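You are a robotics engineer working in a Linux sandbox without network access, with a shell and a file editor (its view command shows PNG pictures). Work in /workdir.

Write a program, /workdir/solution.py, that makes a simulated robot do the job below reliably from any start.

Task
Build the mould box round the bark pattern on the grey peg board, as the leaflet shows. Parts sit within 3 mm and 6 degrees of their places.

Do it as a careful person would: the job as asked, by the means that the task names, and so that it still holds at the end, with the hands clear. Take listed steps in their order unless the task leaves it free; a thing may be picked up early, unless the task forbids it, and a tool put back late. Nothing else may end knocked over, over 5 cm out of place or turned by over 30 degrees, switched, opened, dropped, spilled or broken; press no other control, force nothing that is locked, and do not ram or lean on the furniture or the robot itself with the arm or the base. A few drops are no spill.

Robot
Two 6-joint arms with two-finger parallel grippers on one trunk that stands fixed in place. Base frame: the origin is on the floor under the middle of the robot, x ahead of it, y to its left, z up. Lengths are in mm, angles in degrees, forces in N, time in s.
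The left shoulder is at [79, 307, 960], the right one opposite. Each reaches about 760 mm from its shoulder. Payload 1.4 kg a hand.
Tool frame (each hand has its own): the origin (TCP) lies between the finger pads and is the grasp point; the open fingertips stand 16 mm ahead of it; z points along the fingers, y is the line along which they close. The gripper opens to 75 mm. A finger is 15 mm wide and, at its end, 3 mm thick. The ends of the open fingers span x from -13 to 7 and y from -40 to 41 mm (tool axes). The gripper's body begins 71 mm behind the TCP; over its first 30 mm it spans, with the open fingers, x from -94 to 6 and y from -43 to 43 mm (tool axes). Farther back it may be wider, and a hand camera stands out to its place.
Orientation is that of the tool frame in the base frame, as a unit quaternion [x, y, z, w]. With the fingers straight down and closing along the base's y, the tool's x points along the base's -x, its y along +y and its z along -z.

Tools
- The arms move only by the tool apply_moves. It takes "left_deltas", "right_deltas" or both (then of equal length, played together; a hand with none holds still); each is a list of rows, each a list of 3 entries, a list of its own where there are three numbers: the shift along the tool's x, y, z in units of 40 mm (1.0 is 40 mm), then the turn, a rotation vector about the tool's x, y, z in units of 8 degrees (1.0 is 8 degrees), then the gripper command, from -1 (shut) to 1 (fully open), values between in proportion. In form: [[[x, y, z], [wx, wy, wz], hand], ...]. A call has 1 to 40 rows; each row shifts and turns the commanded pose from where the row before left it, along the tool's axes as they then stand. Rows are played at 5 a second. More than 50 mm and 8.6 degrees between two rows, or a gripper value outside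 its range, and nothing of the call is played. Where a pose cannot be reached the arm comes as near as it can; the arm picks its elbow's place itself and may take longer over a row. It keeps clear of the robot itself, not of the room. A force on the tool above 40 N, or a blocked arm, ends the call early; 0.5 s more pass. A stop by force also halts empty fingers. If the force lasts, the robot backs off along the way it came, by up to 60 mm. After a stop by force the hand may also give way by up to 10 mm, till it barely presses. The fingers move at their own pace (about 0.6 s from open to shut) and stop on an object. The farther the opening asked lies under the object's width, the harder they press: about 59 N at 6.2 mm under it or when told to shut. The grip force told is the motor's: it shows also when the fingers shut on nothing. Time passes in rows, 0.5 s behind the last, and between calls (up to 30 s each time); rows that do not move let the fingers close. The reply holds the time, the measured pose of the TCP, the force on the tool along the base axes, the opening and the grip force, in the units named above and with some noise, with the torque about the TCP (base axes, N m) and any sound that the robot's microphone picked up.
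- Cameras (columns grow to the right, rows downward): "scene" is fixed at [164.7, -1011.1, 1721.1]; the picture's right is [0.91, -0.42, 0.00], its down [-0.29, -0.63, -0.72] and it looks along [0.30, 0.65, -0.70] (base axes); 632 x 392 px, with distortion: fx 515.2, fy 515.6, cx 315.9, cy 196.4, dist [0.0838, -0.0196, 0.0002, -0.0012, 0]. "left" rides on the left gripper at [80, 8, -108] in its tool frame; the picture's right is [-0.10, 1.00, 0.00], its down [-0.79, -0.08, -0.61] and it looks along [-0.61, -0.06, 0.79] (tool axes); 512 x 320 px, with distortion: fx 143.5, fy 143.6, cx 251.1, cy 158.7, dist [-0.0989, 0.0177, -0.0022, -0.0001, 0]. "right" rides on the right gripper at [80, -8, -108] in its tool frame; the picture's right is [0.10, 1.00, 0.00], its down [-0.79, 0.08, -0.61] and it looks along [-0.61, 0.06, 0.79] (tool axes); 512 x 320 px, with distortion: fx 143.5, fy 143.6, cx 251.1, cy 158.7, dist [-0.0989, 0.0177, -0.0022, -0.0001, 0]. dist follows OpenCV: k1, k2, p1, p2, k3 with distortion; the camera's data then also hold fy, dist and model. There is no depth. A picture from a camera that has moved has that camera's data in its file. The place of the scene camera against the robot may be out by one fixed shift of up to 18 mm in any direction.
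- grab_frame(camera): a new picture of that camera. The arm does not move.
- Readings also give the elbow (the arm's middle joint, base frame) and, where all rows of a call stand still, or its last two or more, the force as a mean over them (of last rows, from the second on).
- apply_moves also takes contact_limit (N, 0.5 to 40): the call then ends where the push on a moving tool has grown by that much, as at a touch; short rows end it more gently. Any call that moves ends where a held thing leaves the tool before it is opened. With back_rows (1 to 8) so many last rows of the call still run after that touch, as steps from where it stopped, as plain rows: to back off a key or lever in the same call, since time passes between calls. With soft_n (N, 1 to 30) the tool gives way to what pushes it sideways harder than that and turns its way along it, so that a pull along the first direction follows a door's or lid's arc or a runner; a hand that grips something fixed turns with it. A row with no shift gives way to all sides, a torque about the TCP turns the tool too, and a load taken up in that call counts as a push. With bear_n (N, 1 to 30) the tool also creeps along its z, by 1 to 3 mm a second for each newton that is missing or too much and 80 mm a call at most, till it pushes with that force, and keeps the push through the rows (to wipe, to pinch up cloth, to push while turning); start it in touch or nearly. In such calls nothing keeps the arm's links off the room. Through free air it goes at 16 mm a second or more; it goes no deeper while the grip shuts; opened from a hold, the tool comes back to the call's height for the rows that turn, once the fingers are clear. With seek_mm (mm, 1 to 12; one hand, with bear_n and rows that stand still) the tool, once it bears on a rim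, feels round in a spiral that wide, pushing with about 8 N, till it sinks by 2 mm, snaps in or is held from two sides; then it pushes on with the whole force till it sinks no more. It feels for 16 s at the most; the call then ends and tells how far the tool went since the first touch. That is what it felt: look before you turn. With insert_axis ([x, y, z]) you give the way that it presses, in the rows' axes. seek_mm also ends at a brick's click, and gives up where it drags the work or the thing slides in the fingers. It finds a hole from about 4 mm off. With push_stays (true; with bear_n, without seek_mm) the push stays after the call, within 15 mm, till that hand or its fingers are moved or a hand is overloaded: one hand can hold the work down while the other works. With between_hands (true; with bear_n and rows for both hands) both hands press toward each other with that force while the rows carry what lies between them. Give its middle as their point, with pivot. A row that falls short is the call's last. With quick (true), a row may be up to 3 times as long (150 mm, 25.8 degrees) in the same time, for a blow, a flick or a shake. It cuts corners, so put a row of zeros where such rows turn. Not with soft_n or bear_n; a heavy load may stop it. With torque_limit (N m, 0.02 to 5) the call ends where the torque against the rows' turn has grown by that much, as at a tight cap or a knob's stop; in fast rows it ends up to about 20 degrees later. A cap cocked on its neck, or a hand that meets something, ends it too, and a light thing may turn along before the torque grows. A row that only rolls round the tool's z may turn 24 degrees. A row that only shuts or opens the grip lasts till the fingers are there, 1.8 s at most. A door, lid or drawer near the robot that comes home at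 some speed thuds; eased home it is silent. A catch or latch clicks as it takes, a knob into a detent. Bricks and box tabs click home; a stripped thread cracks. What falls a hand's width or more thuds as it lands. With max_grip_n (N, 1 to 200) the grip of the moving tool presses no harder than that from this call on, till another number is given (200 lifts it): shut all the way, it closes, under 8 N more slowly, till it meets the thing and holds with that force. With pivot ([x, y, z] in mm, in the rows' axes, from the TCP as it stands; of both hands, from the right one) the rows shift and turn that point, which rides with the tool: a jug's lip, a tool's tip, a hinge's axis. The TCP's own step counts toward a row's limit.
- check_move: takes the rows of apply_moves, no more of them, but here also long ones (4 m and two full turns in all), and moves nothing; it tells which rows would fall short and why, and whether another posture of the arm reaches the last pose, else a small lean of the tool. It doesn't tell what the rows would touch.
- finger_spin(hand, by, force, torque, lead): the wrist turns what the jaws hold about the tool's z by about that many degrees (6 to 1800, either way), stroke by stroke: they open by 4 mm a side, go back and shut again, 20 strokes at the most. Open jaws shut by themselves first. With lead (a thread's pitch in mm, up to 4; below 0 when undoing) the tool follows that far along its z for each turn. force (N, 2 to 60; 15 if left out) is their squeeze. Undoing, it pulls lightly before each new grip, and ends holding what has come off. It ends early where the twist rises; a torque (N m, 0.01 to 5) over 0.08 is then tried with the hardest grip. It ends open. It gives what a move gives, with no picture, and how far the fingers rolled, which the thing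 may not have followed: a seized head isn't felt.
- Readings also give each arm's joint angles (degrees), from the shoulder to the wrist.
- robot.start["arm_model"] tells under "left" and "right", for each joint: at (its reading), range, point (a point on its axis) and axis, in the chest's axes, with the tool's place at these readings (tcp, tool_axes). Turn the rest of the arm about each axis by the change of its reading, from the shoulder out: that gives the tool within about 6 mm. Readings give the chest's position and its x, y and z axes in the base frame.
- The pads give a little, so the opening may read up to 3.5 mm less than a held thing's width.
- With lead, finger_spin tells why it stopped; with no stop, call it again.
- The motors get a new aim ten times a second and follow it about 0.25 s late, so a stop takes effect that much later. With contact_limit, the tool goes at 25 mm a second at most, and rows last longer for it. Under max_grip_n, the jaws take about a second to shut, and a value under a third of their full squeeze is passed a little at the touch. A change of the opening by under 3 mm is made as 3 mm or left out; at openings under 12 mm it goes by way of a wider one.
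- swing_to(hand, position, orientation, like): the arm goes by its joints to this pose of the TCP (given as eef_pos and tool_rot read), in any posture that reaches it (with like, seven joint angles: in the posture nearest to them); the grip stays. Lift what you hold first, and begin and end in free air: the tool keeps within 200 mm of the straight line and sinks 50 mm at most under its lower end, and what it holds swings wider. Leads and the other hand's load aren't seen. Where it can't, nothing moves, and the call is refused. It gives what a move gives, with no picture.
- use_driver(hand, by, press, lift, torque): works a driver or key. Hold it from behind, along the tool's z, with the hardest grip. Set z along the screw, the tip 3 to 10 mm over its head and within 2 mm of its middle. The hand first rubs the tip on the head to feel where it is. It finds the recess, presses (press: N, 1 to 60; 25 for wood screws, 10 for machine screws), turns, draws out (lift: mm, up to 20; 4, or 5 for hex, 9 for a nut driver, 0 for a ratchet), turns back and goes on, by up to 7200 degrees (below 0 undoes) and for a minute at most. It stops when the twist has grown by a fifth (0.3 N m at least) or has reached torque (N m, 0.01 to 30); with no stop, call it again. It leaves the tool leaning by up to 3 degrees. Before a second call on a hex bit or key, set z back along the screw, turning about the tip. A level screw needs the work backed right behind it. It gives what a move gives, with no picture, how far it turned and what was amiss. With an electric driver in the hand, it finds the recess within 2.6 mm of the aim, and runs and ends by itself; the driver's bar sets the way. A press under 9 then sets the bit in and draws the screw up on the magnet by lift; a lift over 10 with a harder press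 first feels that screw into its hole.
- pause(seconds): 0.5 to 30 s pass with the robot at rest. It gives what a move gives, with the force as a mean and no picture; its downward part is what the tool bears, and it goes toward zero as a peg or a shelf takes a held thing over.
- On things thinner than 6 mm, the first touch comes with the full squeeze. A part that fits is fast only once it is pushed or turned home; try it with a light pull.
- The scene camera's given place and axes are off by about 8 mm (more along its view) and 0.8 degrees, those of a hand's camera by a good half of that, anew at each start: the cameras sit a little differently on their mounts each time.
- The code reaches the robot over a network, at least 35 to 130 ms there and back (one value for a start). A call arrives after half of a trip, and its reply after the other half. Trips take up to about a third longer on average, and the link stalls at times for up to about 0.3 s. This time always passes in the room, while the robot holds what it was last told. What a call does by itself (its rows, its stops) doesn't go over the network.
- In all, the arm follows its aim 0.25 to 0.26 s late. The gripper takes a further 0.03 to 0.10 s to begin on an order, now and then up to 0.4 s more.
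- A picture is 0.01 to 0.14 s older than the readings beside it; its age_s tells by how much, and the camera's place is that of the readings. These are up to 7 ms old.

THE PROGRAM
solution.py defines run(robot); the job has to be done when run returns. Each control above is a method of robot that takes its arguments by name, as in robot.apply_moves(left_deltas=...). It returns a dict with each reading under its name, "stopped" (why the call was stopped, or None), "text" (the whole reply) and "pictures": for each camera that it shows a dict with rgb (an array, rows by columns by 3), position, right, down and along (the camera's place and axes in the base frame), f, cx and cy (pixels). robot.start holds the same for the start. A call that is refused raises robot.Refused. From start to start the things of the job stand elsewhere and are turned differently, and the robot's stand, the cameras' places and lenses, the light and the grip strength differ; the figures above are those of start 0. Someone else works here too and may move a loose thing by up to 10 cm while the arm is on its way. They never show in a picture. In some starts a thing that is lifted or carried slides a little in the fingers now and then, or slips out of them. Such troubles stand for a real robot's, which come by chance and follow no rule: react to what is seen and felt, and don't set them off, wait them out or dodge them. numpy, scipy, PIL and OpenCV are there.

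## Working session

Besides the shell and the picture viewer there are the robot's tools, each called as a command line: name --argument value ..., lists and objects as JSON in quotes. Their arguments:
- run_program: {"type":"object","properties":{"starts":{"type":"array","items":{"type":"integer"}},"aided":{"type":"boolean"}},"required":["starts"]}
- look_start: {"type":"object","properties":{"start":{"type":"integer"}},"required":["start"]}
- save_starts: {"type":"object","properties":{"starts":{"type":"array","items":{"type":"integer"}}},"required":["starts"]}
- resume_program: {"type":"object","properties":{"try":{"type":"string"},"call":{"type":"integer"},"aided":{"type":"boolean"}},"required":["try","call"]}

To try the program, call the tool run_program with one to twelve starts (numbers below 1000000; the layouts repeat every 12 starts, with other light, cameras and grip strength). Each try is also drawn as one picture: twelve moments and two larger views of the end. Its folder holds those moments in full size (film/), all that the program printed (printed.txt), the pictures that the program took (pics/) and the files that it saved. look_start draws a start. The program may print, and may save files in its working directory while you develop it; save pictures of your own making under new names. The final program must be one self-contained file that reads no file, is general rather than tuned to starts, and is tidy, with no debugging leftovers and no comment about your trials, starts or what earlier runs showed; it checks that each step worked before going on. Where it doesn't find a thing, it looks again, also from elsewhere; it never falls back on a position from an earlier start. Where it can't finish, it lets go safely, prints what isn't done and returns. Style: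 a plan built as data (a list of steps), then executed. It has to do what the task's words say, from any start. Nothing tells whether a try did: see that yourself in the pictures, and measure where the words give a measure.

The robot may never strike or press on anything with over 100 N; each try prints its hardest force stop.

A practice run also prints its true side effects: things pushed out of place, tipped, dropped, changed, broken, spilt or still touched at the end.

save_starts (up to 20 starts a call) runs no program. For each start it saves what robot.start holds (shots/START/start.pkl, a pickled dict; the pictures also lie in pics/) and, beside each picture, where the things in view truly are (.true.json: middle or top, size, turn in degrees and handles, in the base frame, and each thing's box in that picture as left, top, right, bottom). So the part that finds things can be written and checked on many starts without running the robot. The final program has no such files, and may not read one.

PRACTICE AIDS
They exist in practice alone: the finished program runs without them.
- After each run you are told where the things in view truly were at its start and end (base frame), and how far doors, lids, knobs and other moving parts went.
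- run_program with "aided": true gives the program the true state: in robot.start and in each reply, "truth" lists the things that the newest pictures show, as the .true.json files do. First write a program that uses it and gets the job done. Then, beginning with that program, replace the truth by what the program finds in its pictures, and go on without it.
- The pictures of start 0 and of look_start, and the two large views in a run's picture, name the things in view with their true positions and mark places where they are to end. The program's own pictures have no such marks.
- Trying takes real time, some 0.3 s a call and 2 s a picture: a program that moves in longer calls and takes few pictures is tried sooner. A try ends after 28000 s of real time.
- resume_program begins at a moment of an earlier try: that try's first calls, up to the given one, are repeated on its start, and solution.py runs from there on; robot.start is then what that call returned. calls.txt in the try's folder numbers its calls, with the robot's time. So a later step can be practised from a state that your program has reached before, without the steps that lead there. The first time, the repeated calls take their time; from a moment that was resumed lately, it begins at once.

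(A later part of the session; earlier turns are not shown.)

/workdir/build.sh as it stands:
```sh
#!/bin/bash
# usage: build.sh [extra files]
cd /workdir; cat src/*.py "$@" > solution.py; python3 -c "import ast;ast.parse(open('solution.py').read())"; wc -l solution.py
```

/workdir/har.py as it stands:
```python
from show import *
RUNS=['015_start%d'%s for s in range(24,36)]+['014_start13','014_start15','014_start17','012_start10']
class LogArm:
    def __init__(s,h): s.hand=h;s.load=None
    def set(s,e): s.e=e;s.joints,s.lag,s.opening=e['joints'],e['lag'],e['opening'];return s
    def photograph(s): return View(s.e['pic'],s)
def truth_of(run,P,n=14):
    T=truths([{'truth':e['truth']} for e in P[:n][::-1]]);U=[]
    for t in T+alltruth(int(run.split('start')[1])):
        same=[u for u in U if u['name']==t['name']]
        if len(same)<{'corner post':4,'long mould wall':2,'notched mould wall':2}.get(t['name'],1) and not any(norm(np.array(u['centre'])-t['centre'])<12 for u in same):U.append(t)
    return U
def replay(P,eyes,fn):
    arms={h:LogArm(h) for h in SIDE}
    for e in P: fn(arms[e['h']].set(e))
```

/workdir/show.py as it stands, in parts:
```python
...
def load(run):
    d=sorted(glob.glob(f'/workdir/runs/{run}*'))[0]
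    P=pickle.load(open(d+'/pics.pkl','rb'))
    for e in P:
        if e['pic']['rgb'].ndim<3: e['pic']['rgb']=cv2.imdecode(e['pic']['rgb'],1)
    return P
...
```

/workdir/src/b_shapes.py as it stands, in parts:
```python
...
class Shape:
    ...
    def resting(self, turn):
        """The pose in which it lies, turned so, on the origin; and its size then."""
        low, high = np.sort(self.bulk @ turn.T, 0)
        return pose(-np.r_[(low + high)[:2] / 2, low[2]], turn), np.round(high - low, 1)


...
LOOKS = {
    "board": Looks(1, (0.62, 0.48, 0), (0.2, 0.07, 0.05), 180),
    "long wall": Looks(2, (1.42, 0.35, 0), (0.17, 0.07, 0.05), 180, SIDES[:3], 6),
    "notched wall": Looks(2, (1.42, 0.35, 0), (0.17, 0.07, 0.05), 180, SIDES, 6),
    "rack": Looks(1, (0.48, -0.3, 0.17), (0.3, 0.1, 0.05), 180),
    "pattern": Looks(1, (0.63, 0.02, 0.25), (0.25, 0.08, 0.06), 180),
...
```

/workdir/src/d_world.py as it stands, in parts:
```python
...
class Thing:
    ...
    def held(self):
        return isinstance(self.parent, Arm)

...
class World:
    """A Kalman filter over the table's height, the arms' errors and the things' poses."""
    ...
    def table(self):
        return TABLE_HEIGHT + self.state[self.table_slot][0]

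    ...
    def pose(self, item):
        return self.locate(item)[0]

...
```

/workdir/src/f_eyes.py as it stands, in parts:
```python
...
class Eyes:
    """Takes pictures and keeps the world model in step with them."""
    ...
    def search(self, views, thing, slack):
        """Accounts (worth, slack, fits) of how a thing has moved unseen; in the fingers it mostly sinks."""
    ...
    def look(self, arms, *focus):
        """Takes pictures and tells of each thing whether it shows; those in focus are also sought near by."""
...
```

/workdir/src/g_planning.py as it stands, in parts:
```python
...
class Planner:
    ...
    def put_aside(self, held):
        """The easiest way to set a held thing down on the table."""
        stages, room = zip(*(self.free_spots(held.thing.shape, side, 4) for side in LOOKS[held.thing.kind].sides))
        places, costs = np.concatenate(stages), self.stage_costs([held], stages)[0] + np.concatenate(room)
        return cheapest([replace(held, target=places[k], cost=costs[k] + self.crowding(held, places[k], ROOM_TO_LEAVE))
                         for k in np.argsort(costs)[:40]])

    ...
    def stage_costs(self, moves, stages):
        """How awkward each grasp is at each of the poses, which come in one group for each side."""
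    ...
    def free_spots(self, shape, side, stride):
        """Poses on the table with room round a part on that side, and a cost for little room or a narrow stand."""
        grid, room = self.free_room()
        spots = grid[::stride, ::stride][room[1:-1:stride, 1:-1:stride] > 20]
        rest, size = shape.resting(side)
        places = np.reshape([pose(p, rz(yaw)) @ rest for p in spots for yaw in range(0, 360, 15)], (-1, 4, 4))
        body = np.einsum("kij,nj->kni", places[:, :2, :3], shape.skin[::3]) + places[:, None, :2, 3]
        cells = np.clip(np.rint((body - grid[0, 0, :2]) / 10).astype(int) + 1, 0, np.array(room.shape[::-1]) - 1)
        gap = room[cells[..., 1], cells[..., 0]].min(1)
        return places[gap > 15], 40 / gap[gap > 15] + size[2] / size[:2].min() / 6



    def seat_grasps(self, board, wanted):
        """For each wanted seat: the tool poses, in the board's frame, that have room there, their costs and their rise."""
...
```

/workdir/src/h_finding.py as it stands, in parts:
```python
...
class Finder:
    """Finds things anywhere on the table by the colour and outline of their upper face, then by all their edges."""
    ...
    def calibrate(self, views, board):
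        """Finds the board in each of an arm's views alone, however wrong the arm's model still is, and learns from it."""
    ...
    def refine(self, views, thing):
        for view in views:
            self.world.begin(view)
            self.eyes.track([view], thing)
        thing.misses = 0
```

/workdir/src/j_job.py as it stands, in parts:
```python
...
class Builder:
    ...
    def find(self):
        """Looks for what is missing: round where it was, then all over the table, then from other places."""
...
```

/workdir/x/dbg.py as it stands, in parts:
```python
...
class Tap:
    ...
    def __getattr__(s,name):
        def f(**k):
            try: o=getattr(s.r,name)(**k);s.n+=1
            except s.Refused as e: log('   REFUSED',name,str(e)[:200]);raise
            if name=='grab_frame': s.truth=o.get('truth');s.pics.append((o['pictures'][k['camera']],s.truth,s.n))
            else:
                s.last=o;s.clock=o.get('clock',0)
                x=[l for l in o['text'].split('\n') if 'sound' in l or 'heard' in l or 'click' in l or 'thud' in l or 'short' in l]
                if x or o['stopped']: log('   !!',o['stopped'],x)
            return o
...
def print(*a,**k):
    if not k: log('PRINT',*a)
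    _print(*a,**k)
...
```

```bash
cd /workdir && export OMP_NUM_THREADS=1 OPENBLAS_NUM_THREADS=1 && python3 - <<'E'
p='src/b_shapes.py';s=open(p).read()
s=s.replace('''        low, high = np.sort(self.bulk @ turn.T, 0)
''','''        low, high = np.sort(list(product(*self.bulk.T)) @ turn.T, 0)[[0, -1]]
''')
open(p,'w').write(s)
p='src/g_planning.py';s=open(p).read()
s=s.replace('''        """The easiest way to set a held thing down on the table."""
        stages, room = zip(*(self.free_spots(held.thing.shape, side, 4) for side in LOOKS[held.thing.kind].sides))
        places, costs = np.concatenate(stages), self.stage_costs([held], stages)[0] + np.concatenate(room)
''','''        """The easiest way to set a held thing down on the table: on one of its sides, or else as it hangs."""
        sides = LOOKS[held.thing.kind].sides + (self.world.pose(held.thing)[:3, :3],)
        stages, room = zip(*(self.free_spots(held.thing.shape, side, 4) for side in sides))
        places, costs = np.concatenate(stages), self.stage_costs([held], stages)[0] + np.concatenate(room[:-1] + (room[-1] + 40,))
''')
s=s.replace("size[:2].min() / 6\n\n\n\n","size[:2].min() / 6\n\n")
s=s.rstrip('\n')+'\n\n\n'
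open(p,'w').write(s)
for f in ('h_finding','i_traffic'):
    p=f'src/{f}.py';s=open(p).read().rstrip('\n')+'\n\n\n';open(p,'w').write(s)
E
cat > t.py <<'E'
from show import *
# replay of the survey through the new Eyes
from har import *
class R:
    def pause(s,seconds): return None
    def grab_frame(s,camera): return {'pictures':{camera:s.e['pic']}}
class LA(LogArm):
    def read(s,r): pass
P=load('017_start7');w=World()
for k,l in LOOKS.items():
    for _ in range(l.count): w.add(k)
arms={h:LA(h) for h in SIDE};r=R();arms['left'].set(P[8]);arms['right'].set(P[0])
eyes=Eyes(r,w,list(arms.values()));f=Finder(eyes);views=[];t0=time.time()
for e in P[:14]:
    r.e=e;eyes.look([arms[e['h']].set(e)]);views.append(eyes.views[-1])
cal=[]
for a in arms.values():
    print(f.calibrate([v for v in views if v.arm is a],w.things[0]));cal.append(a);f.refine([v for v in views if v.arm in cal],w.things[0])
for k in LOOKS: f.find(views,k)
print([(t.kind,t.lost) for t in w.things if t.lost],time.time()-t0)
e=P[14];r.e=e;t0=time.time();print({t.kind:x for t,x in eyes.look([arms[e['h']].set(e)],*w.things[:7]).items()},time.time()-t0)
for t in w.things[:8]:
    a=eyes.search(eyes.views[-2:],t,8);print(t.kind,[(round(x[0],1),x[1]) for x in a])
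E
python3 t.py && ./build.sh x/dbg.py
```

```text
True
True
[] 28.6027410030365
{'board': True, 'rack': True, 'bridge': None, 'long wall': True, 'pin block': None, 'notched wall': True, 'pattern': True, 'post': None, 'sprue pin': None, 'vent pin': None} 0.32105588912963867
board [(np.float64(16.3), 8), (np.float64(16.3), 8)]
long wall [(np.float64(6.3), 8), (np.float64(6.3), 8)]
long wall [(np.float64(4.7), 8), (np.float64(4.5), 8)]
notched wall [(np.float64(4.9), 8), (np.float64(4.9), 8)]
notched wall [(np.float64(5.4), 8), (np.float64(5.2), 8)]
rack [(np.float64(8.3), 8), (np.float64(8.3), 8)]
pattern [(np.float64(8.2), 8), (np.float64(8.2), 8)]
pin block [(np.float64(3.3), 8), (np.float64(3.4), 8)]
2226 solution.py
```

run_program --starts '[37,39,41,43,44,46,47]' --aided true

```text
start 37: the program ran to its end; ended at 1159 s after 827 calls; force stops 0; side effects: none; picture: runs/019_start37/film.png
truly, at the start (base frame, mm): peg board middle [389.0, -177.0, 762.0], turned -16.0 degrees; corner post middle [487.0, -411.0, 773.0], turned 166.0 degrees; corner post middle [584.0, -526.0, 773.0], turned -52.0 degrees; corner post middle [626.0, -71.0, 773.0], turned 148.0 degrees; corner post middle [628.0, -299.0, 773.0], turned -12.0 degrees; long mould wall middle [545.0, 205.0, 777.0], turned 5.0 degrees; notched mould wall middle [550.0, 155.0, 777.0], turned 5.0 degrees; long mould wall middle [554.0, 105.0, 777.0], turned 5.0 degrees; notched mould wall middle [559.0, 55.0, 777.0], turned 5.0 degrees; bark pattern middle [362.0, 95.0, 749.0], turned 1.0 degrees; wooden bridge middle [308.0, -470.0, 750.0], turned -100.0 degrees; sprue pin middle [384.0, -519.0, 774.0], turned 142.0 degrees; vent pin middle [381.0, -416.0, 779.0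], turned -85.0 degrees; silicone beaker middle [365.0, 440.0, 918.0], turned -90.0 degrees; air filter middle [365.0, 365.0, 896.0], turned -90.0 degrees; blue pump valve middle [455.0, 380.0, 905.0], turned -90.0 degrees
truly, at the end (base frame, mm): peg board middle [389.0, -177.0, 762.0], turned -16.0 degrees; corner post middle [336.0, -109.0, 795.0], turned -106.0 degrees; corner post middle [308.0, -205.0, 795.0], turned -16.0 degrees; corner post middle [471.0, -148.0, 795.0], turned 164.0 degrees; corner post middle [443.0, -244.0, 795.0], turned 74.0 degrees; long mould wall middle [404.0, -129.0, 793.0], turned -16.0 degrees; notched mould wall middle [322.0, -157.0, 793.0], turned -106.0 degrees; long mould wall middle [377.0, -224.0, 793.0], turned -16.0 degrees; notched mould wall middle [457.0, -196.0, 793.0], turned 74.0 degrees; bark pattern middle [389.0, -176.0, 771.0], turned -16.0 degrees; wooden bridge middle [389.0, -176.0, 820.0], turned -16.0 degrees; sprue pin middle [367.0, -170.0, 814.0], turned -149.0 degrees; vent pin middle [413.0, -182.0, 814.0], turned -40.0 degrees; air filter middle [365.0, 365.0, 896.0], turned -90.0 degrees; silicone beaker middle [365.0, 440.0, 918.0], turned -90.0 degrees; blue pump valve middle [455.0, 380.0, 905.0], turned -90.0 degrees
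Trying again: the post does not go in.
Trying again: the post is not where it was.
The mould box is built.

start 39: the program ran to its end; ended at 826 s after 603 calls; force stops 0; side effects: none; picture: runs/019_start39/film.png
truly, at the start (base frame, mm): peg board middle [496.0, -110.0, 762.0], turned -89.0 degrees; corner post middle [621.0, -148.0, 773.0], turned 70.0 degrees; corner post middle [581.0, -403.0, 773.0], turned -100.0 degrees; corner post middle [337.0, -133.0, 773.0], turned 45.0 degrees; corner post middle [641.0, -213.0, 773.0], turned -37.0 degrees; long mould wall middle [538.0, 222.0, 777.0], turned 1.0 degrees; notched mould wall middle [539.0, 172.0, 777.0], turned 1.0 degrees; long mould wall middle [539.0, 122.0, 777.0], turned 1.0 degrees; notched mould wall middle [540.0, 72.0, 777.0], turned 1.0 degrees; bark pattern middle [421.0, 227.0, 749.0], turned 175.0 degrees; wooden bridge middle [619.0, -276.0, 750.0], turned 171.0 degrees; sprue pin middle [675.0, -26.0, 774.0], turned 11.0 degrees; vent pin middle [431.0, -340.0, 779.0], turned -95.0 degrees; air filter middle [415.0, 415.0, 896.0], turned -90.0 degrees; silicone beaker middle [415.0, 490.0, 918.0], turned -90.0 degrees; blue pump valve middle [505.0, 430.0, 905.0], turned -90.0 degrees
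truly, at the end (base frame, mm): peg board middle [496.0, -110.0, 762.0], turned -89.0 degrees; corner post middle [544.0, -39.0, 795.0], turned -179.0 degrees; corner post middle [445.0, -41.0, 795.0], turned -89.0 degrees; corner post middle [547.0, -179.0, 795.0], turned 91.0 degrees; corner post middle [447.0, -181.0, 795.0], turned 1.0 degrees; long mould wall middle [446.0, -112.0, 793.0], turned -89.0 degrees; notched mould wall middle [495.0, -40.0, 793.0], turned 1.0 degrees; long mould wall middle [546.0, -109.0, 793.0], turned 91.0 degrees; notched mould wall middle [497.0, -180.0, 793.0], turned 1.0 degrees; bark pattern middle [497.0, -110.0, 771.0], turned 91.0 degrees; wooden bridge middle [497.0, -111.0, 820.0], turned -89.0 degrees; sprue pin middle [497.0, -89.0, 814.0], turned -37.0 degrees; vent pin middle [497.0, -135.0, 814.0], turned -28.0 degrees; air filter middle [415.0, 415.0, 896.0], turned -90.0 degrees; silicone beaker middle [415.0, 490.0, 918.0], turned -90.0 degrees; blue pump valve middle [505.0, 430.0, 905.0], turned -90.0 degrees
The mould box is built.

start 41: the program ran to its end; ended at 1009 s after 790 calls; force stops 0; side effects: none; picture: runs/019_start41/film.png
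truly, at the start (base frame, mm): peg board middle [507.0, -82.0, 762.0], turned -84.0 degrees; corner post middle [365.0, -182.0, 773.0], turned 72.0 degrees; corner post middle [585.0, -497.0, 773.0], turned -87.0 degrees; corner post middle [694.0, -126.0, 773.0], turned 43.0 degrees; corner post middle [641.0, -315.0, 773.0], turned -87.0 degrees; long mould wall middle [544.0, 224.0, 777.0], turned -6.0 degrees; notched mould wall middle [539.0, 175.0, 777.0], turned -6.0 degrees; long mould wall middle [534.0, 125.0, 777.0], turned -6.0 degrees; notched mould wall middle [528.0, 75.0, 777.0], turned -6.0 degrees; bark pattern middle [389.0, 258.0, 749.0], turned 174.0 degrees; wooden bridge middle [497.0, -417.0, 750.0], turned -176.0 degrees; sprue pin middle [700.0, -269.0, 774.0], turned 179.0 degrees; vent pin middle [393.0, -331.0, 779.0], turned -118.0 degrees; silicone beaker middle [415.0, 490.0, 918.0], turned -90.0 degrees; air filter middle [415.0, 415.0, 896.0], turned -90.0 degrees; blue pump valve middle [505.0, 430.0, 905.0], turned -90.0 degrees
truly, at the end (base frame, mm): peg board middle [507.0, -82.0, 762.0], turned -84.0 degrees; corner post middle [549.0, -7.0, 795.0], turned -173.0 degrees; corner post middle [465.0, -156.0, 795.0], turned 6.0 degrees; corner post middle [564.0, -146.0, 795.0], turned 95.0 degrees; corner post middle [449.0, -17.0, 795.0], turned -84.0 degrees; long mould wall middle [457.0, -86.0, 793.0], turned -83.0 degrees; notched mould wall middle [500.0, -12.0, 793.0], turned 6.0 degrees; long mould wall middle [557.0, -77.0, 793.0], turned -84.0 degrees; notched mould wall middle [515.0, -150.0, 793.0], turned 6.0 degrees; bark pattern middle [507.0, -82.0, 771.0], turned 96.0 degrees; wooden bridge middle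 [508.0, -80.0, 820.0], turned -84.0 degrees; sprue pin middle [505.0, -58.0, 814.0], turned -129.0 degrees; vent pin middle [510.0, -104.0, 814.0], turned -78.0 degrees; air filter middle [415.0, 415.0, 896.0], turned -90.0 degrees; silicone beaker middle [415.0, 490.0, 918.0], turned -90.0 degrees; blue pump valve middle [505.0, 430.0, 905.0], turned -90.0 degrees
Trying again: the sprue pin has slid in the fingers.
The mould box is built.

start 43: the program ran to its end; ended at 906 s after 666 calls; force stops 0; side effects: none; picture: runs/019_start43/film.png
truly, at the start (base frame, mm): peg board middle [503.0, 24.0, 762.0], turned -92.0 degrees; corner post middle [527.0, -129.0, 773.0], turned 44.0 degrees; corner post middle [598.0, -372.0, 773.0], turned -171.0 degrees; corner post middle [636.0, -78.0, 773.0], turned -147.0 degrees; corner post middle [426.0, -120.0, 773.0], turned -38.0 degrees; long mould wall middle [581.0, 338.0, 777.0], turned -9.0 degrees; notched mould wall middle [573.0, 288.0, 777.0], turned -9.0 degrees; long mould wall middle [565.0, 239.0, 777.0], turned -9.0 degrees; notched mould wall middle [556.0, 190.0, 777.0], turned -9.0 degrees; bark pattern middle [428.0, 249.0, 749.0], turned 176.0 degrees; wooden bridge middle [532.0, -248.0, 750.0], turned 73.0 degrees; sprue pin middle [644.0, -131.0, 774.0], turned 131.0 degrees; vent pin middle [415.0, -281.0, 779.0], turned -96.0 degrees; air filter middle [416.0, 515.0, 896.0], turned -90.0 degrees; silicone beaker middle [416.0, 590.0, 918.0], turned -90.0 degrees; blue pump valve middle [506.0, 530.0, 905.0], turned -90.0 degrees
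truly, at the end (base frame, mm): peg board middle [503.0, 24.0, 762.0], turned -92.0 degrees; corner post middle [551.0, -47.0, 795.0], turned 88.0 degrees; corner post middle [555.0, 92.0, 795.0], turned 178.0 degrees; corner post middle [455.0, 95.0, 795.0], turned -92.0 degrees; corner post middle [451.0, -45.0, 795.0], turned -1.0 degrees; long mould wall middle [553.0, 22.0, 793.0], turned -91.0 degrees; notched mould wall middle [502.0, -46.0, 793.0], turned -2.0 degrees; long mould wall middle [453.0, 25.0, 793.0], turned -92.0 degrees; notched mould wall middle [506.0, 94.0, 793.0], turned -2.0 degrees; bark pattern middle [503.0, 23.0, 771.0], turned 89.0 degrees; wooden bridge middle [504.0, 25.0, 820.0], turned 88.0 degrees; sprue pin middle [504.0, 4.0, 814.0], turned 179.0 degrees; vent pin middle [505.0, 50.0, 814.0], turned -22.0 degrees; air filter middle [416.0, 515.0, 896.0], turned -90.0 degrees; silicone beaker middle [416.0, 590.0, 918.0], turned -90.0 degrees; blue pump valve middle [506.0, 530.0, 905.0], turned -90.0 degrees
Trying again: the pattern does not lie as it seemed to.
Trying again: the post is not where it was.
Trying again: the long wall is not where it was.
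The mould box is built.

start 44: the program ran to its end; ended at 844 s after 598 calls; force stops 0; side effects: none; picture: runs/019_start44/film.png
truly, at the start (base frame, mm): peg board middle [359.0, -168.0, 762.0], turned -80.0 degrees; corner post middle [553.0, -285.0, 773.0], turned 13.0 degrees; corner post middle [534.0, -459.0, 773.0], turned 117.0 degrees; corner post middle [546.0, -27.0, 773.0], turned 52.0 degrees; corner post middle [538.0, -351.0, 773.0], turned -141.0 degrees; long mould wall middle [536.0, 214.0, 777.0], turned -5.0 degrees; notched mould wall middle [531.0, 164.0, 777.0], turned -5.0 degrees; long mould wall middle [526.0, 114.0, 777.0], turned -5.0 degrees; notched mould wall middle [522.0, 64.0, 777.0], turned -5.0 degrees; bark pattern middle [525.0, -210.0, 749.0], turned -19.0 degrees; wooden bridge middle [305.0, -404.0, 750.0], turned 72.0 degrees; sprue pin middle [501.0, -515.0, 774.0], turned 86.0 degrees; vent pin middle [408.0, -454.0, 779.0], turned -81.0 degrees; air filter middle [365.0, 365.0, 896.0], turned -90.0 degrees; silicone beaker middle [365.0, 440.0, 918.0], turned -90.0 degrees; blue pump valve middle [455.0, 380.0, 905.0], turned -90.0 degrees
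truly, at the end (base frame, mm): peg board middle [359.0, -168.0, 762.0], turned -80.0 degrees; corner post middle [420.0, -229.0, 795.0], turned 100.0 degrees; corner post middle [396.0, -90.0, 795.0], turned -170.0 degrees; corner post middle [322.0, -246.0, 795.0], turned 10.0 degrees; corner post middle [298.0, -107.0, 795.0], turned -80.0 degrees; long mould wall middle [310.0, -178.0, 793.0], turned -80.0 degrees; notched mould wall middle [348.0, -99.0, 793.0], turned 10.0 degrees; long mould wall middle [409.0, -160.0, 793.0], turned -80.0 degrees; notched mould wall middle [372.0, -237.0, 793.0], turned 10.0 degrees; bark pattern middle [359.0, -168.0, 771.0], turned 100.0 degrees; wooden bridge middle [360.0, -168.0, 820.0], turned -80.0 degrees; sprue pin middle [357.0, -146.0, 814.0], turned -135.0 degrees; vent pin middle [365.0, -192.0, 814.0], turned -71.0 degrees; air filter middle [365.0, 365.0, 896.0], turned -90.0 degrees; silicone beaker middle [365.0, 440.0, 918.0], turned -90.0 degrees; blue pump valve middle [455.0, 380.0, 905.0], turned -90.0 degrees
The mould box is built.

start 46: the program ran to its end; ended at 861 s after 649 calls; force stops 0; side effects: none; picture: runs/019_start46/film.png
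truly, at the start (base frame, mm): peg board middle [406.0, -167.0, 762.0], turned -82.0 degrees; corner post middle [262.0, -196.0, 773.0], turned 47.0 degrees; corner post middle [405.0, -492.0, 773.0], turned 55.0 degrees; corner post middle [554.0, -187.0, 773.0], turned 57.0 degrees; corner post middle [549.0, -313.0, 773.0], turned 144.0 degrees; long mould wall middle [520.0, 146.0, 777.0], turned -4.0 degrees; notched mould wall middle [517.0, 96.0, 777.0], turned -4.0 degrees; long mould wall middle [514.0, 47.0, 777.0], turned -4.0 degrees; notched mould wall middle [511.0, -3.0, 777.0], turned -4.0 degrees; bark pattern middle [381.0, 18.0, 749.0], turned 39.0 degrees; wooden bridge middle [338.0, -438.0, 750.0], turned 85.0 degrees; sprue pin middle [537.0, -135.0, 774.0], turned 118.0 degrees; vent pin middle [501.0, -451.0, 779.0], turned -70.0 degrees; silicone beaker middle [365.0, 440.0, 918.0], turned -90.0 degrees; air filter middle [365.0, 365.0, 896.0], turned -90.0 degrees; blue pump valve middle [455.0, 380.0, 905.0], turned -90.0 degrees
truly, at the end (base frame, mm): peg board middle [406.0, -167.0, 762.0], turned -82.0 degrees; corner post middle [367.0, -244.0, 795.0], turned 8.0 degrees; corner post middle [446.0, -91.0, 795.0], turned -171.0 degrees; corner post middle [466.0, -230.0, 795.0], turned 97.0 degrees; corner post middle [347.0, -105.0, 795.0], turned -81.0 degrees; long mould wall middle [358.0, -175.0, 793.0], turned -82.0 degrees; notched mould wall middle [397.0, -99.0, 793.0], turned 8.0 degrees; long mould wall middle [456.0, -160.0, 793.0], turned 98.0 degrees; notched mould wall middle [417.0, -236.0, 793.0], turned 8.0 degrees; bark pattern middle [406.0, -168.0, 771.0], turned 98.0 degrees; wooden bridge middle [407.0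, -167.0, 820.0], turned -82.0 degrees; sprue pin middle [404.0, -145.0, 814.0], turned 145.0 degrees; vent pin middle [411.0, -191.0, 814.0], turned -12.0 degrees; air filter middle [365.0, 365.0, 896.0], turned -90.0 degrees; silicone beaker middle [365.0, 440.0, 918.0], turned -90.0 degrees; blue pump valve middle [455.0, 380.0, 905.0], turned -90.0 degrees
The mould box is built.

start 47: the program ran to its end; ended at 1044 s after 840 calls; force stops 0; side effects: none; picture: runs/019_start47/film.png
truly, at the start (base frame, mm): peg board middle [468.0, -152.0, 762.0], turned -65.0 degrees; corner post middle [553.0, -344.0, 773.0], turned -100.0 degrees; corner post middle [612.0, -387.0, 773.0], turned -119.0 degrees; corner post middle [694.0, -491.0, 773.0], turned 154.0 degrees; corner post middle [644.0, -244.0, 773.0], turned -11.0 degrees; long mould wall middle [512.0, 176.0, 777.0], turned -1.0 degrees; notched mould wall middle [510.0, 126.0, 777.0], turned -1.0 degrees; long mould wall middle [509.0, 76.0, 777.0], turned -1.0 degrees; notched mould wall middle [508.0, 26.0, 777.0], turned -1.0 degrees; bark pattern middle [371.0, 185.0, 749.0], turned 170.0 degrees; wooden bridge middle [274.0, -85.0, 750.0], turned 76.0 degrees; sprue pin middle [322.0, -352.0, 774.0], turned 163.0 degrees; vent pin middle [483.0, -411.0, 779.0], turned -93.0 degrees; silicone beaker middle [365.0, 440.0, 918.0], turned -90.0 degrees; air filter middle [365.0, 365.0, 896.0], turned -90.0 degrees; blue pump valve middle [455.0, 380.0, 905.0], turned -90.0 degrees
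truly, at the end (base frame, mm): peg board middle [468.0, -152.0, 762.0], turned -65.0 degrees; corner post middle [544.0, -194.0, 795.0], turned 115.0 degrees; corner post middle [394.0, -110.0, 795.0], turned -65.0 degrees; corner post middle [484.0, -67.0, 795.0], turned -155.0 degrees; corner post middle [453.0, -237.0, 795.0], turned 25.0 degrees; long mould wall middle [424.0, -174.0, 793.0], turned -65.0 degrees; notched mould wall middle [440.0, -88.0, 793.0], turned 25.0 degrees; long mould wall middle [514.0, -132.0, 793.0], turned -65.0 degrees; notched mould wall middle [499.0, -215.0, 793.0], turned 25.0 degrees; bark pattern middle [469.0, -152.0, 771.0], turned 116.0 degrees; wooden bridge middle [470.0, -152.0, 820.0], turned -65.0 degrees; sprue pin middle [461.0, -133.0, 814.0], turned -146.0 degrees; vent pin middle [480.0, -174.0, 814.0], turned -105.0 degrees; air filter middle [365.0, 365.0, 896.0], turned -90.0 degrees; silicone beaker middle [365.0, 440.0, 918.0], turned -90.0 degrees; blue pump valve middle [455.0, 380.0, 905.0], turned -90.0 degrees
The mould box is built.
```

View /workdir/runs/019_start43/film.png

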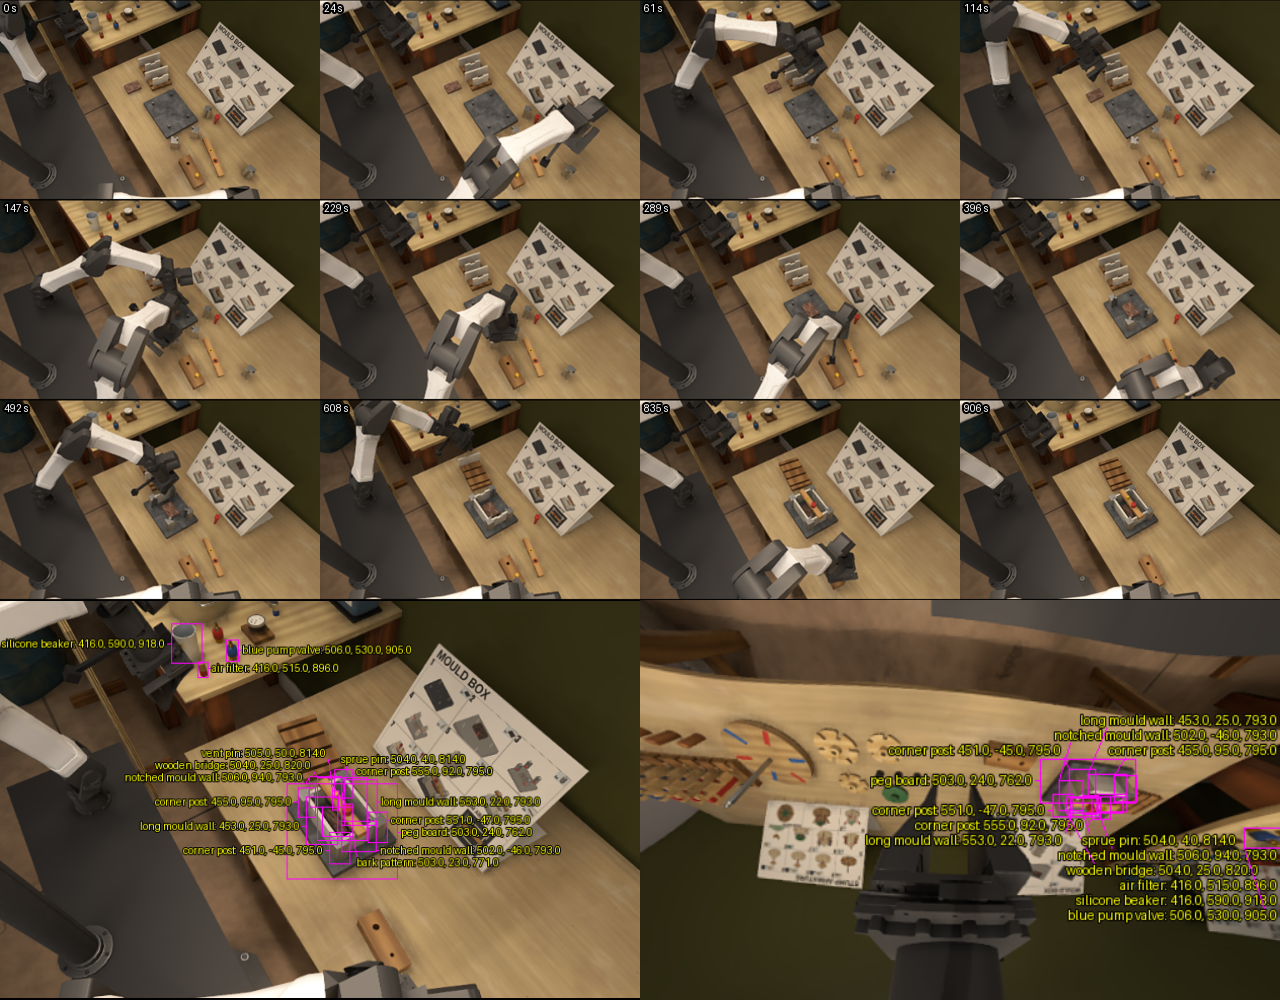

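```bash
cd /workdir; for s in 37 41 43 47; do echo == $s; grep -n -B7 -A7 "PRINT Try" runs/019_start$s/debug.txt | grep -v "watch\|settled" | cut -c1-200; tail -1 runs/019_start$s/debug.txt; done
```

```text
== 37
125-[320 464s]   pressed [ 3.8  5.9 12.5] lag [ -0.4  15.9   5.7 -19.9   0.3  -0.2] F [2.8, 2.2, 0.9] open 29.7
126-[323 465s]   pic 84 r board0:0.82,0.74 post10:0.56,0.73  inhand [-0.1 -0.  -2.  -0.5  1.3 -0. ] err [ 0.2 -1.2  1.5] tilt 2/3
127-[328 470s]   pic 86 r board0:0.79,0.76 post10:0.48,0.73  inhand [-0.1 -0.1 -2.  -0.4  1.2  0. ] err [ 0.2 -1.1  1. ] tilt 1/2
129-[330 477s]   pressed [ 5.5  3.6 12.5] lag [ -0.7  15.7   5.7 -19.9  -0.2  -0.3] F [1.8, 2.6, 0.3] open 29.7
130-[333 478s]   pic 88 r board0:0.81,0.76 post10:0.55,0.74  inhand [-0.1 -0.1 -1.9 -0.5  1.2  0.1] err [-0.2 -1.7  0.5] tilt 3/3
131:[334 480s] PRINT Trying again: the post does not go in.
132-[335 481s] ONWARD 8.573394271487986 [420.    0.  738.5] yaw 15 tilt 0 False
134-[345 501s]   pic 90 r post10:0.54,-  inhand [-0.1 -0.1 -1.8 -0.6  1.3  0.1] err [-2.6  0.3  2.2] tilt 11/11
136-[352 512s]   pressed [-0.3  0.3  5.4] lag [-0.4  2.2  0.1 -1.3 -0.3 -0.2] F [-5.3, -4.3, 8.2] open 29.7
137-[358 517s]   pic 92 r board0:0.70,0.81 post10:0.51,0.66   
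138-[358 517s] PICK post10 right [420.2   1.  739.3] yaw 15 tilt 1 pitch 14>15 tcp [ 0.  0. 36.] cost 1.5 -> [ 310.  -205.   760.8] yaw -16 tilt 0 seat
--
160-[441 632s]   pic 108 r board0:0.84,0.61 post11:0.42,0.50  inhand [-3.7 -0.1 -2.  -0.   0.3  0.3] err [-0.6  0.3  0.1] tilt 1/1
162-[446 639s]   pressed [-0.4  0.7  0.1] lag [-0.2  0.5  0.2 -0.5 -1.2 -0.2] F [1.0, 0.8, 1.8] open 29.7
163-[447 641s]   pressed [0.1 0.3 8.9] lag [-0.1  1.8  0.2 -1.6  0.9  0.1] F [-1.7, -1.3, 7.0] open 29.7
164-[453 646s]   pic 110 r board0:0.93,0.69 post11:0.71,0.36/s3   
165-[453 646s] PICK post11 right [ 472.4 -149.2  767.9] yaw 167 tilt 3 pitch 16>15 tcp [ 0.  0. 36.] cost 1.6 -> [ 472.  -147.8  760.3] yaw 164 tilt 0 seat
166-[461 660s]   pic 112 r board0:0.83 *post11:0.12   
167:[461 660s] PRINT Trying again: the post is not where it was.
168-[465 665s]   pic 113 r   
169-[469 670s]   pic 114 r   
170-[473 675s]   pic 115 r   
171-[473 675s]    cands post [30. 30. 66.] 0.0 1.01 0.19 [ 657.5 -285.5  738.7] yaw -87 tilt 0 | 0.84 0.23 [ 711.1 -288.1  739.3] yaw -164 tilt 0
172-[473 675s]    cands post [30. 30. 66.] 0 1.01 0.23 [ 678.1 -282.9  756.6] yaw -85 tilt 5 | 0.84 0.23 [ 709.7 -277.7  745.9] yaw 112 tilt 2
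173-[473 675s]    cands post [30. 30. 66.] 20 1.23 0.56 [ 474.  -148.9  761.1] yaw -107 tilt 1 | 0.96 0.27 [336.7 -85.7 751.9] yaw -104 tilt 9
174-[473 675s]    cands post [66. 30. 30.] 0 0.93 0.57 [ 722.5 -258.1  751.1] yaw 7 tilt 88 | 1.21 0.40 [ 757.9 -277.2  771.9] yaw -87 tilt 97
[827 1159s] END real 1840 191 pics
== 41
181-[559 747s]   pic 112 r board0:0.91 sprue13:0.78   
182-[562 749s]   pic 113 r board0:0.92 sprue13:0.74   
184-[565 753s]   hold 20.6 [-2.  -0.  -0.8  0.1  0.2 -0. ]
185-[568 756s]   pic 114 r board0:0.93 sprue13:0.73/s8  inhand [ 0.4 -0.1 -5.9  0.3  4.1 -0.3] err [ 3.5 -8.2  2.1] tilt 4/1
187-[576 766s]   pic 115 r board0:0.93,0.76 bridge8:0.77,0.62 sprue13:0.70,0.76  inhand [-2.7  0.  -1.8  0.3  1.  -0.3] err [ 1.4 -0.2  0.8] tilt 3/3
188:[576 766s] PRINT Trying again: the sprue pin has slid in the fingers.
189-[577 768s] ONWARD 2.886031785458411 [380.  140.  738.6] yaw -30 tilt 0 False
191-[586 781s]   pic 117 r *post9:-,0.34 sprue13:0.68,0.76/s8  inhand [-3.9  0.2  0.9  0.2  0.5 -0.3] err [-1.6  1.6  1.2] tilt 1/0
193-[588 787s]   pressed [1.9 2.9 5.5] lag [-0.2  1.1  0.7 -0.4 -0.4 -0.1] F [-0.9, -1.3, 3.9] open 20.6
194-[594 791s]   pic 119 r board0:0.53,0.61/s8 sprue13:0.85,0.81   
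195-[594 791s] PICK sprue13 right [383.  143.  738.2] yaw -30 tilt 2 pitch 27>25 tcp [-0.  -3.4 71.3] cost 3.1 -> [506.4 -58.2 779.1] yaw -23 tilt 0 seat
[790 1008s] END real 1634 166 pics
== 43
27-[62 74s] ADOPT post12 [641.  -73.2 739.1] yaw 15 tilt 0
28-[62 74s] ADOPT sprue13 [ 642.8 -131.3  739. ] yaw 55 tilt 0
29-[62 74s] ADOPT vent14 [ 414.3 -282.6  742.9] yaw 58 tilt 1
30-[62 74s] BERTH [501.7  23.9 739.1] yaw 89 tilt 0 -> [501.7  23.9 739.1] yaw 89 tilt 0
31-[62 74s] PICK pattern6 left [426.3 250.  739.3] yaw -4 tilt 0 pitch 20>20 tcp [-5.5  0.  23. ] cost 2.4 -> [501.7  23.9 761.1] yaw -91 tilt 0 seat
32-[66 109s]   pic 14 l board0:0.84 pattern6:0.83   
33-[69 111s]   pic 15 l board0:0.82 pattern6:0.86/s18   
34:[69 111s] PRINT Trying again: the pattern does not lie as it seemed to.
35-[69 111s] PICK pattern6 left [411.5 199.6 739.1] yaw -1 tilt 0 pitch 20>20 tcp [-5.5  0.  21. ] cost 2.4 -> [501.6  23.9 760.4] yaw -91 tilt 0 seat
36-[74 116s]   pic 16 l board0:0.81 pattern6:0.81   
37-[77 119s]   pic 17 l board0:0.81 pattern6:0.82   
39-[79 122s]   hold 51.3 [-0.8 -0.4  0.  -0.2 -0.  -0.1]
40-[82 125s]   pic 18 l board0:0.80 pattern6:0.68  inhand [-1.4  0.   0.1  0.1  0.4  0.2] err [ 2.4 -1.8 -1.7] tilt 1/1
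--
50-[108 159s]   pressed [-0.6 -0.8  9.9] lag [-0.2  1.2  0.9 -2.1  0.1  0.4] F [7.7, -2.8, 5.5] open 51.0
51-[114 163s]    votes post12 [0. 0. 0. 0. 0. 0. 0. 0.]
52-[114 163s]   pic 27 l board0:0.64,0.81 pattern6:0.65,0.81   
53-[114 163s]   SEATED pattern6 [ 0.7  0.1  0.9  0.1 -0.7  0.1]
54-[114 163s] PICK post12 right [605.8 -90.7 738.8] yaw -65 tilt 0 pitch 35>35 tcp [ 0.  0. 36.] cost 2.9 -> [453.3  95.1 760.9] yaw -91 tilt 0 seat
55-[123 189s]   pic 29 r board0:0.77 *post12:0.43   
56:[123 189s] PRINT Trying again: the post is not where it was.
57-[127 195s]   pic 30 r   
58-[131 200s]   pic 31 r   
59-[135 205s]   pic 32 r   
60-[135 205s]    cands post [30. 30. 66.] 0.0 1.11 0.58 [634.3 -77.1 738.3] yaw -144 tilt 0 | 1.00 0.33 [544.4  89.6 738.4] yaw -90 tilt 0
61-[135 205s]    cands post [30. 30. 66.] 0 1.11 0.58 [634.9 -77.5 738.2] yaw -144 tilt 0 | 1.11 0.40 [ 713.3 -226.8  744.3] yaw 83 tilt 28
62-[135 205s]    cands post [30. 30. 66.] 20 1.11 0.31 [ 687.1 -222.2  771.8] yaw 1 tilt 15 | 1.12 0.27 [548.9  72.1 756. ] yaw 82 tilt 16
63-[135 205s]    cands post [66. 30. 30.] 0 1.07 0.48 [ 717.6 -128.   752.8] yaw 177 tilt 89 | 1.30 0.37 [ 696.2 -225.8  751.1] yaw 25 tilt 79
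--
169-[438 607s]   pic 96 l board0:0.88 longW2:0.86   
170-[441 610s]   pic 97 l board0:0.83 longW2:0.69   
172-[443 613s]   hold 8.3 [ 0.9  0.5  1.2 -0.1 -0.4  0.1]
173-[446 616s]   pic 98 l board0:0.85 ?longW2:0.63  inhand [ 2.  -0.   2.1  0.1 -1.3  0.1] err [ 1.2 -2.7 19.2] tilt 0/0
175-[454 628s]   pic 99 l board0:0.80,0.81 *longW2:0.59,0.38  inhand [14.5  0.2 14.   0.2 -2.1  0. ] err [-0.9  0.6  1.6] tilt 2/2
176:[454 628s] PRINT Trying again: the long wall is not where it was.
177-[455 631s] ONWARD 16.068738634423745 [ 340.  -120.   739.4] yaw -90 tilt 0 False
179-[465 645s]   pic 101 l longW2:0.71,0.70  inhand [14.8  0.1 15.   0.  -1.3  0.2] err [-0.1  1.6  1. ] tilt 1/2
181-[469 652s]   pressed [ 1.2 -2.4  5.8] lag [ 0.3  0.9 -0.6 -0.5  0.3  0.2] F [-5.1, 6.4, 4.0] open 7.8
182-[475 657s]   pic 103 l board0:0.93,0.84 longW2:0.62,0.76   
183-[475 657s] PICK longW2 left [ 342.7 -122.2  740.1] yaw -90 tilt 0 pitch 45>45 tcp [ 0.  0. 31.] cost 6.9 -> [551.6  22.7 761.2] yaw -91 tilt 0 seat
[666 906s] END real 1438 144 pics
== 47
[840 1043s] END real 1762 193 pics
```

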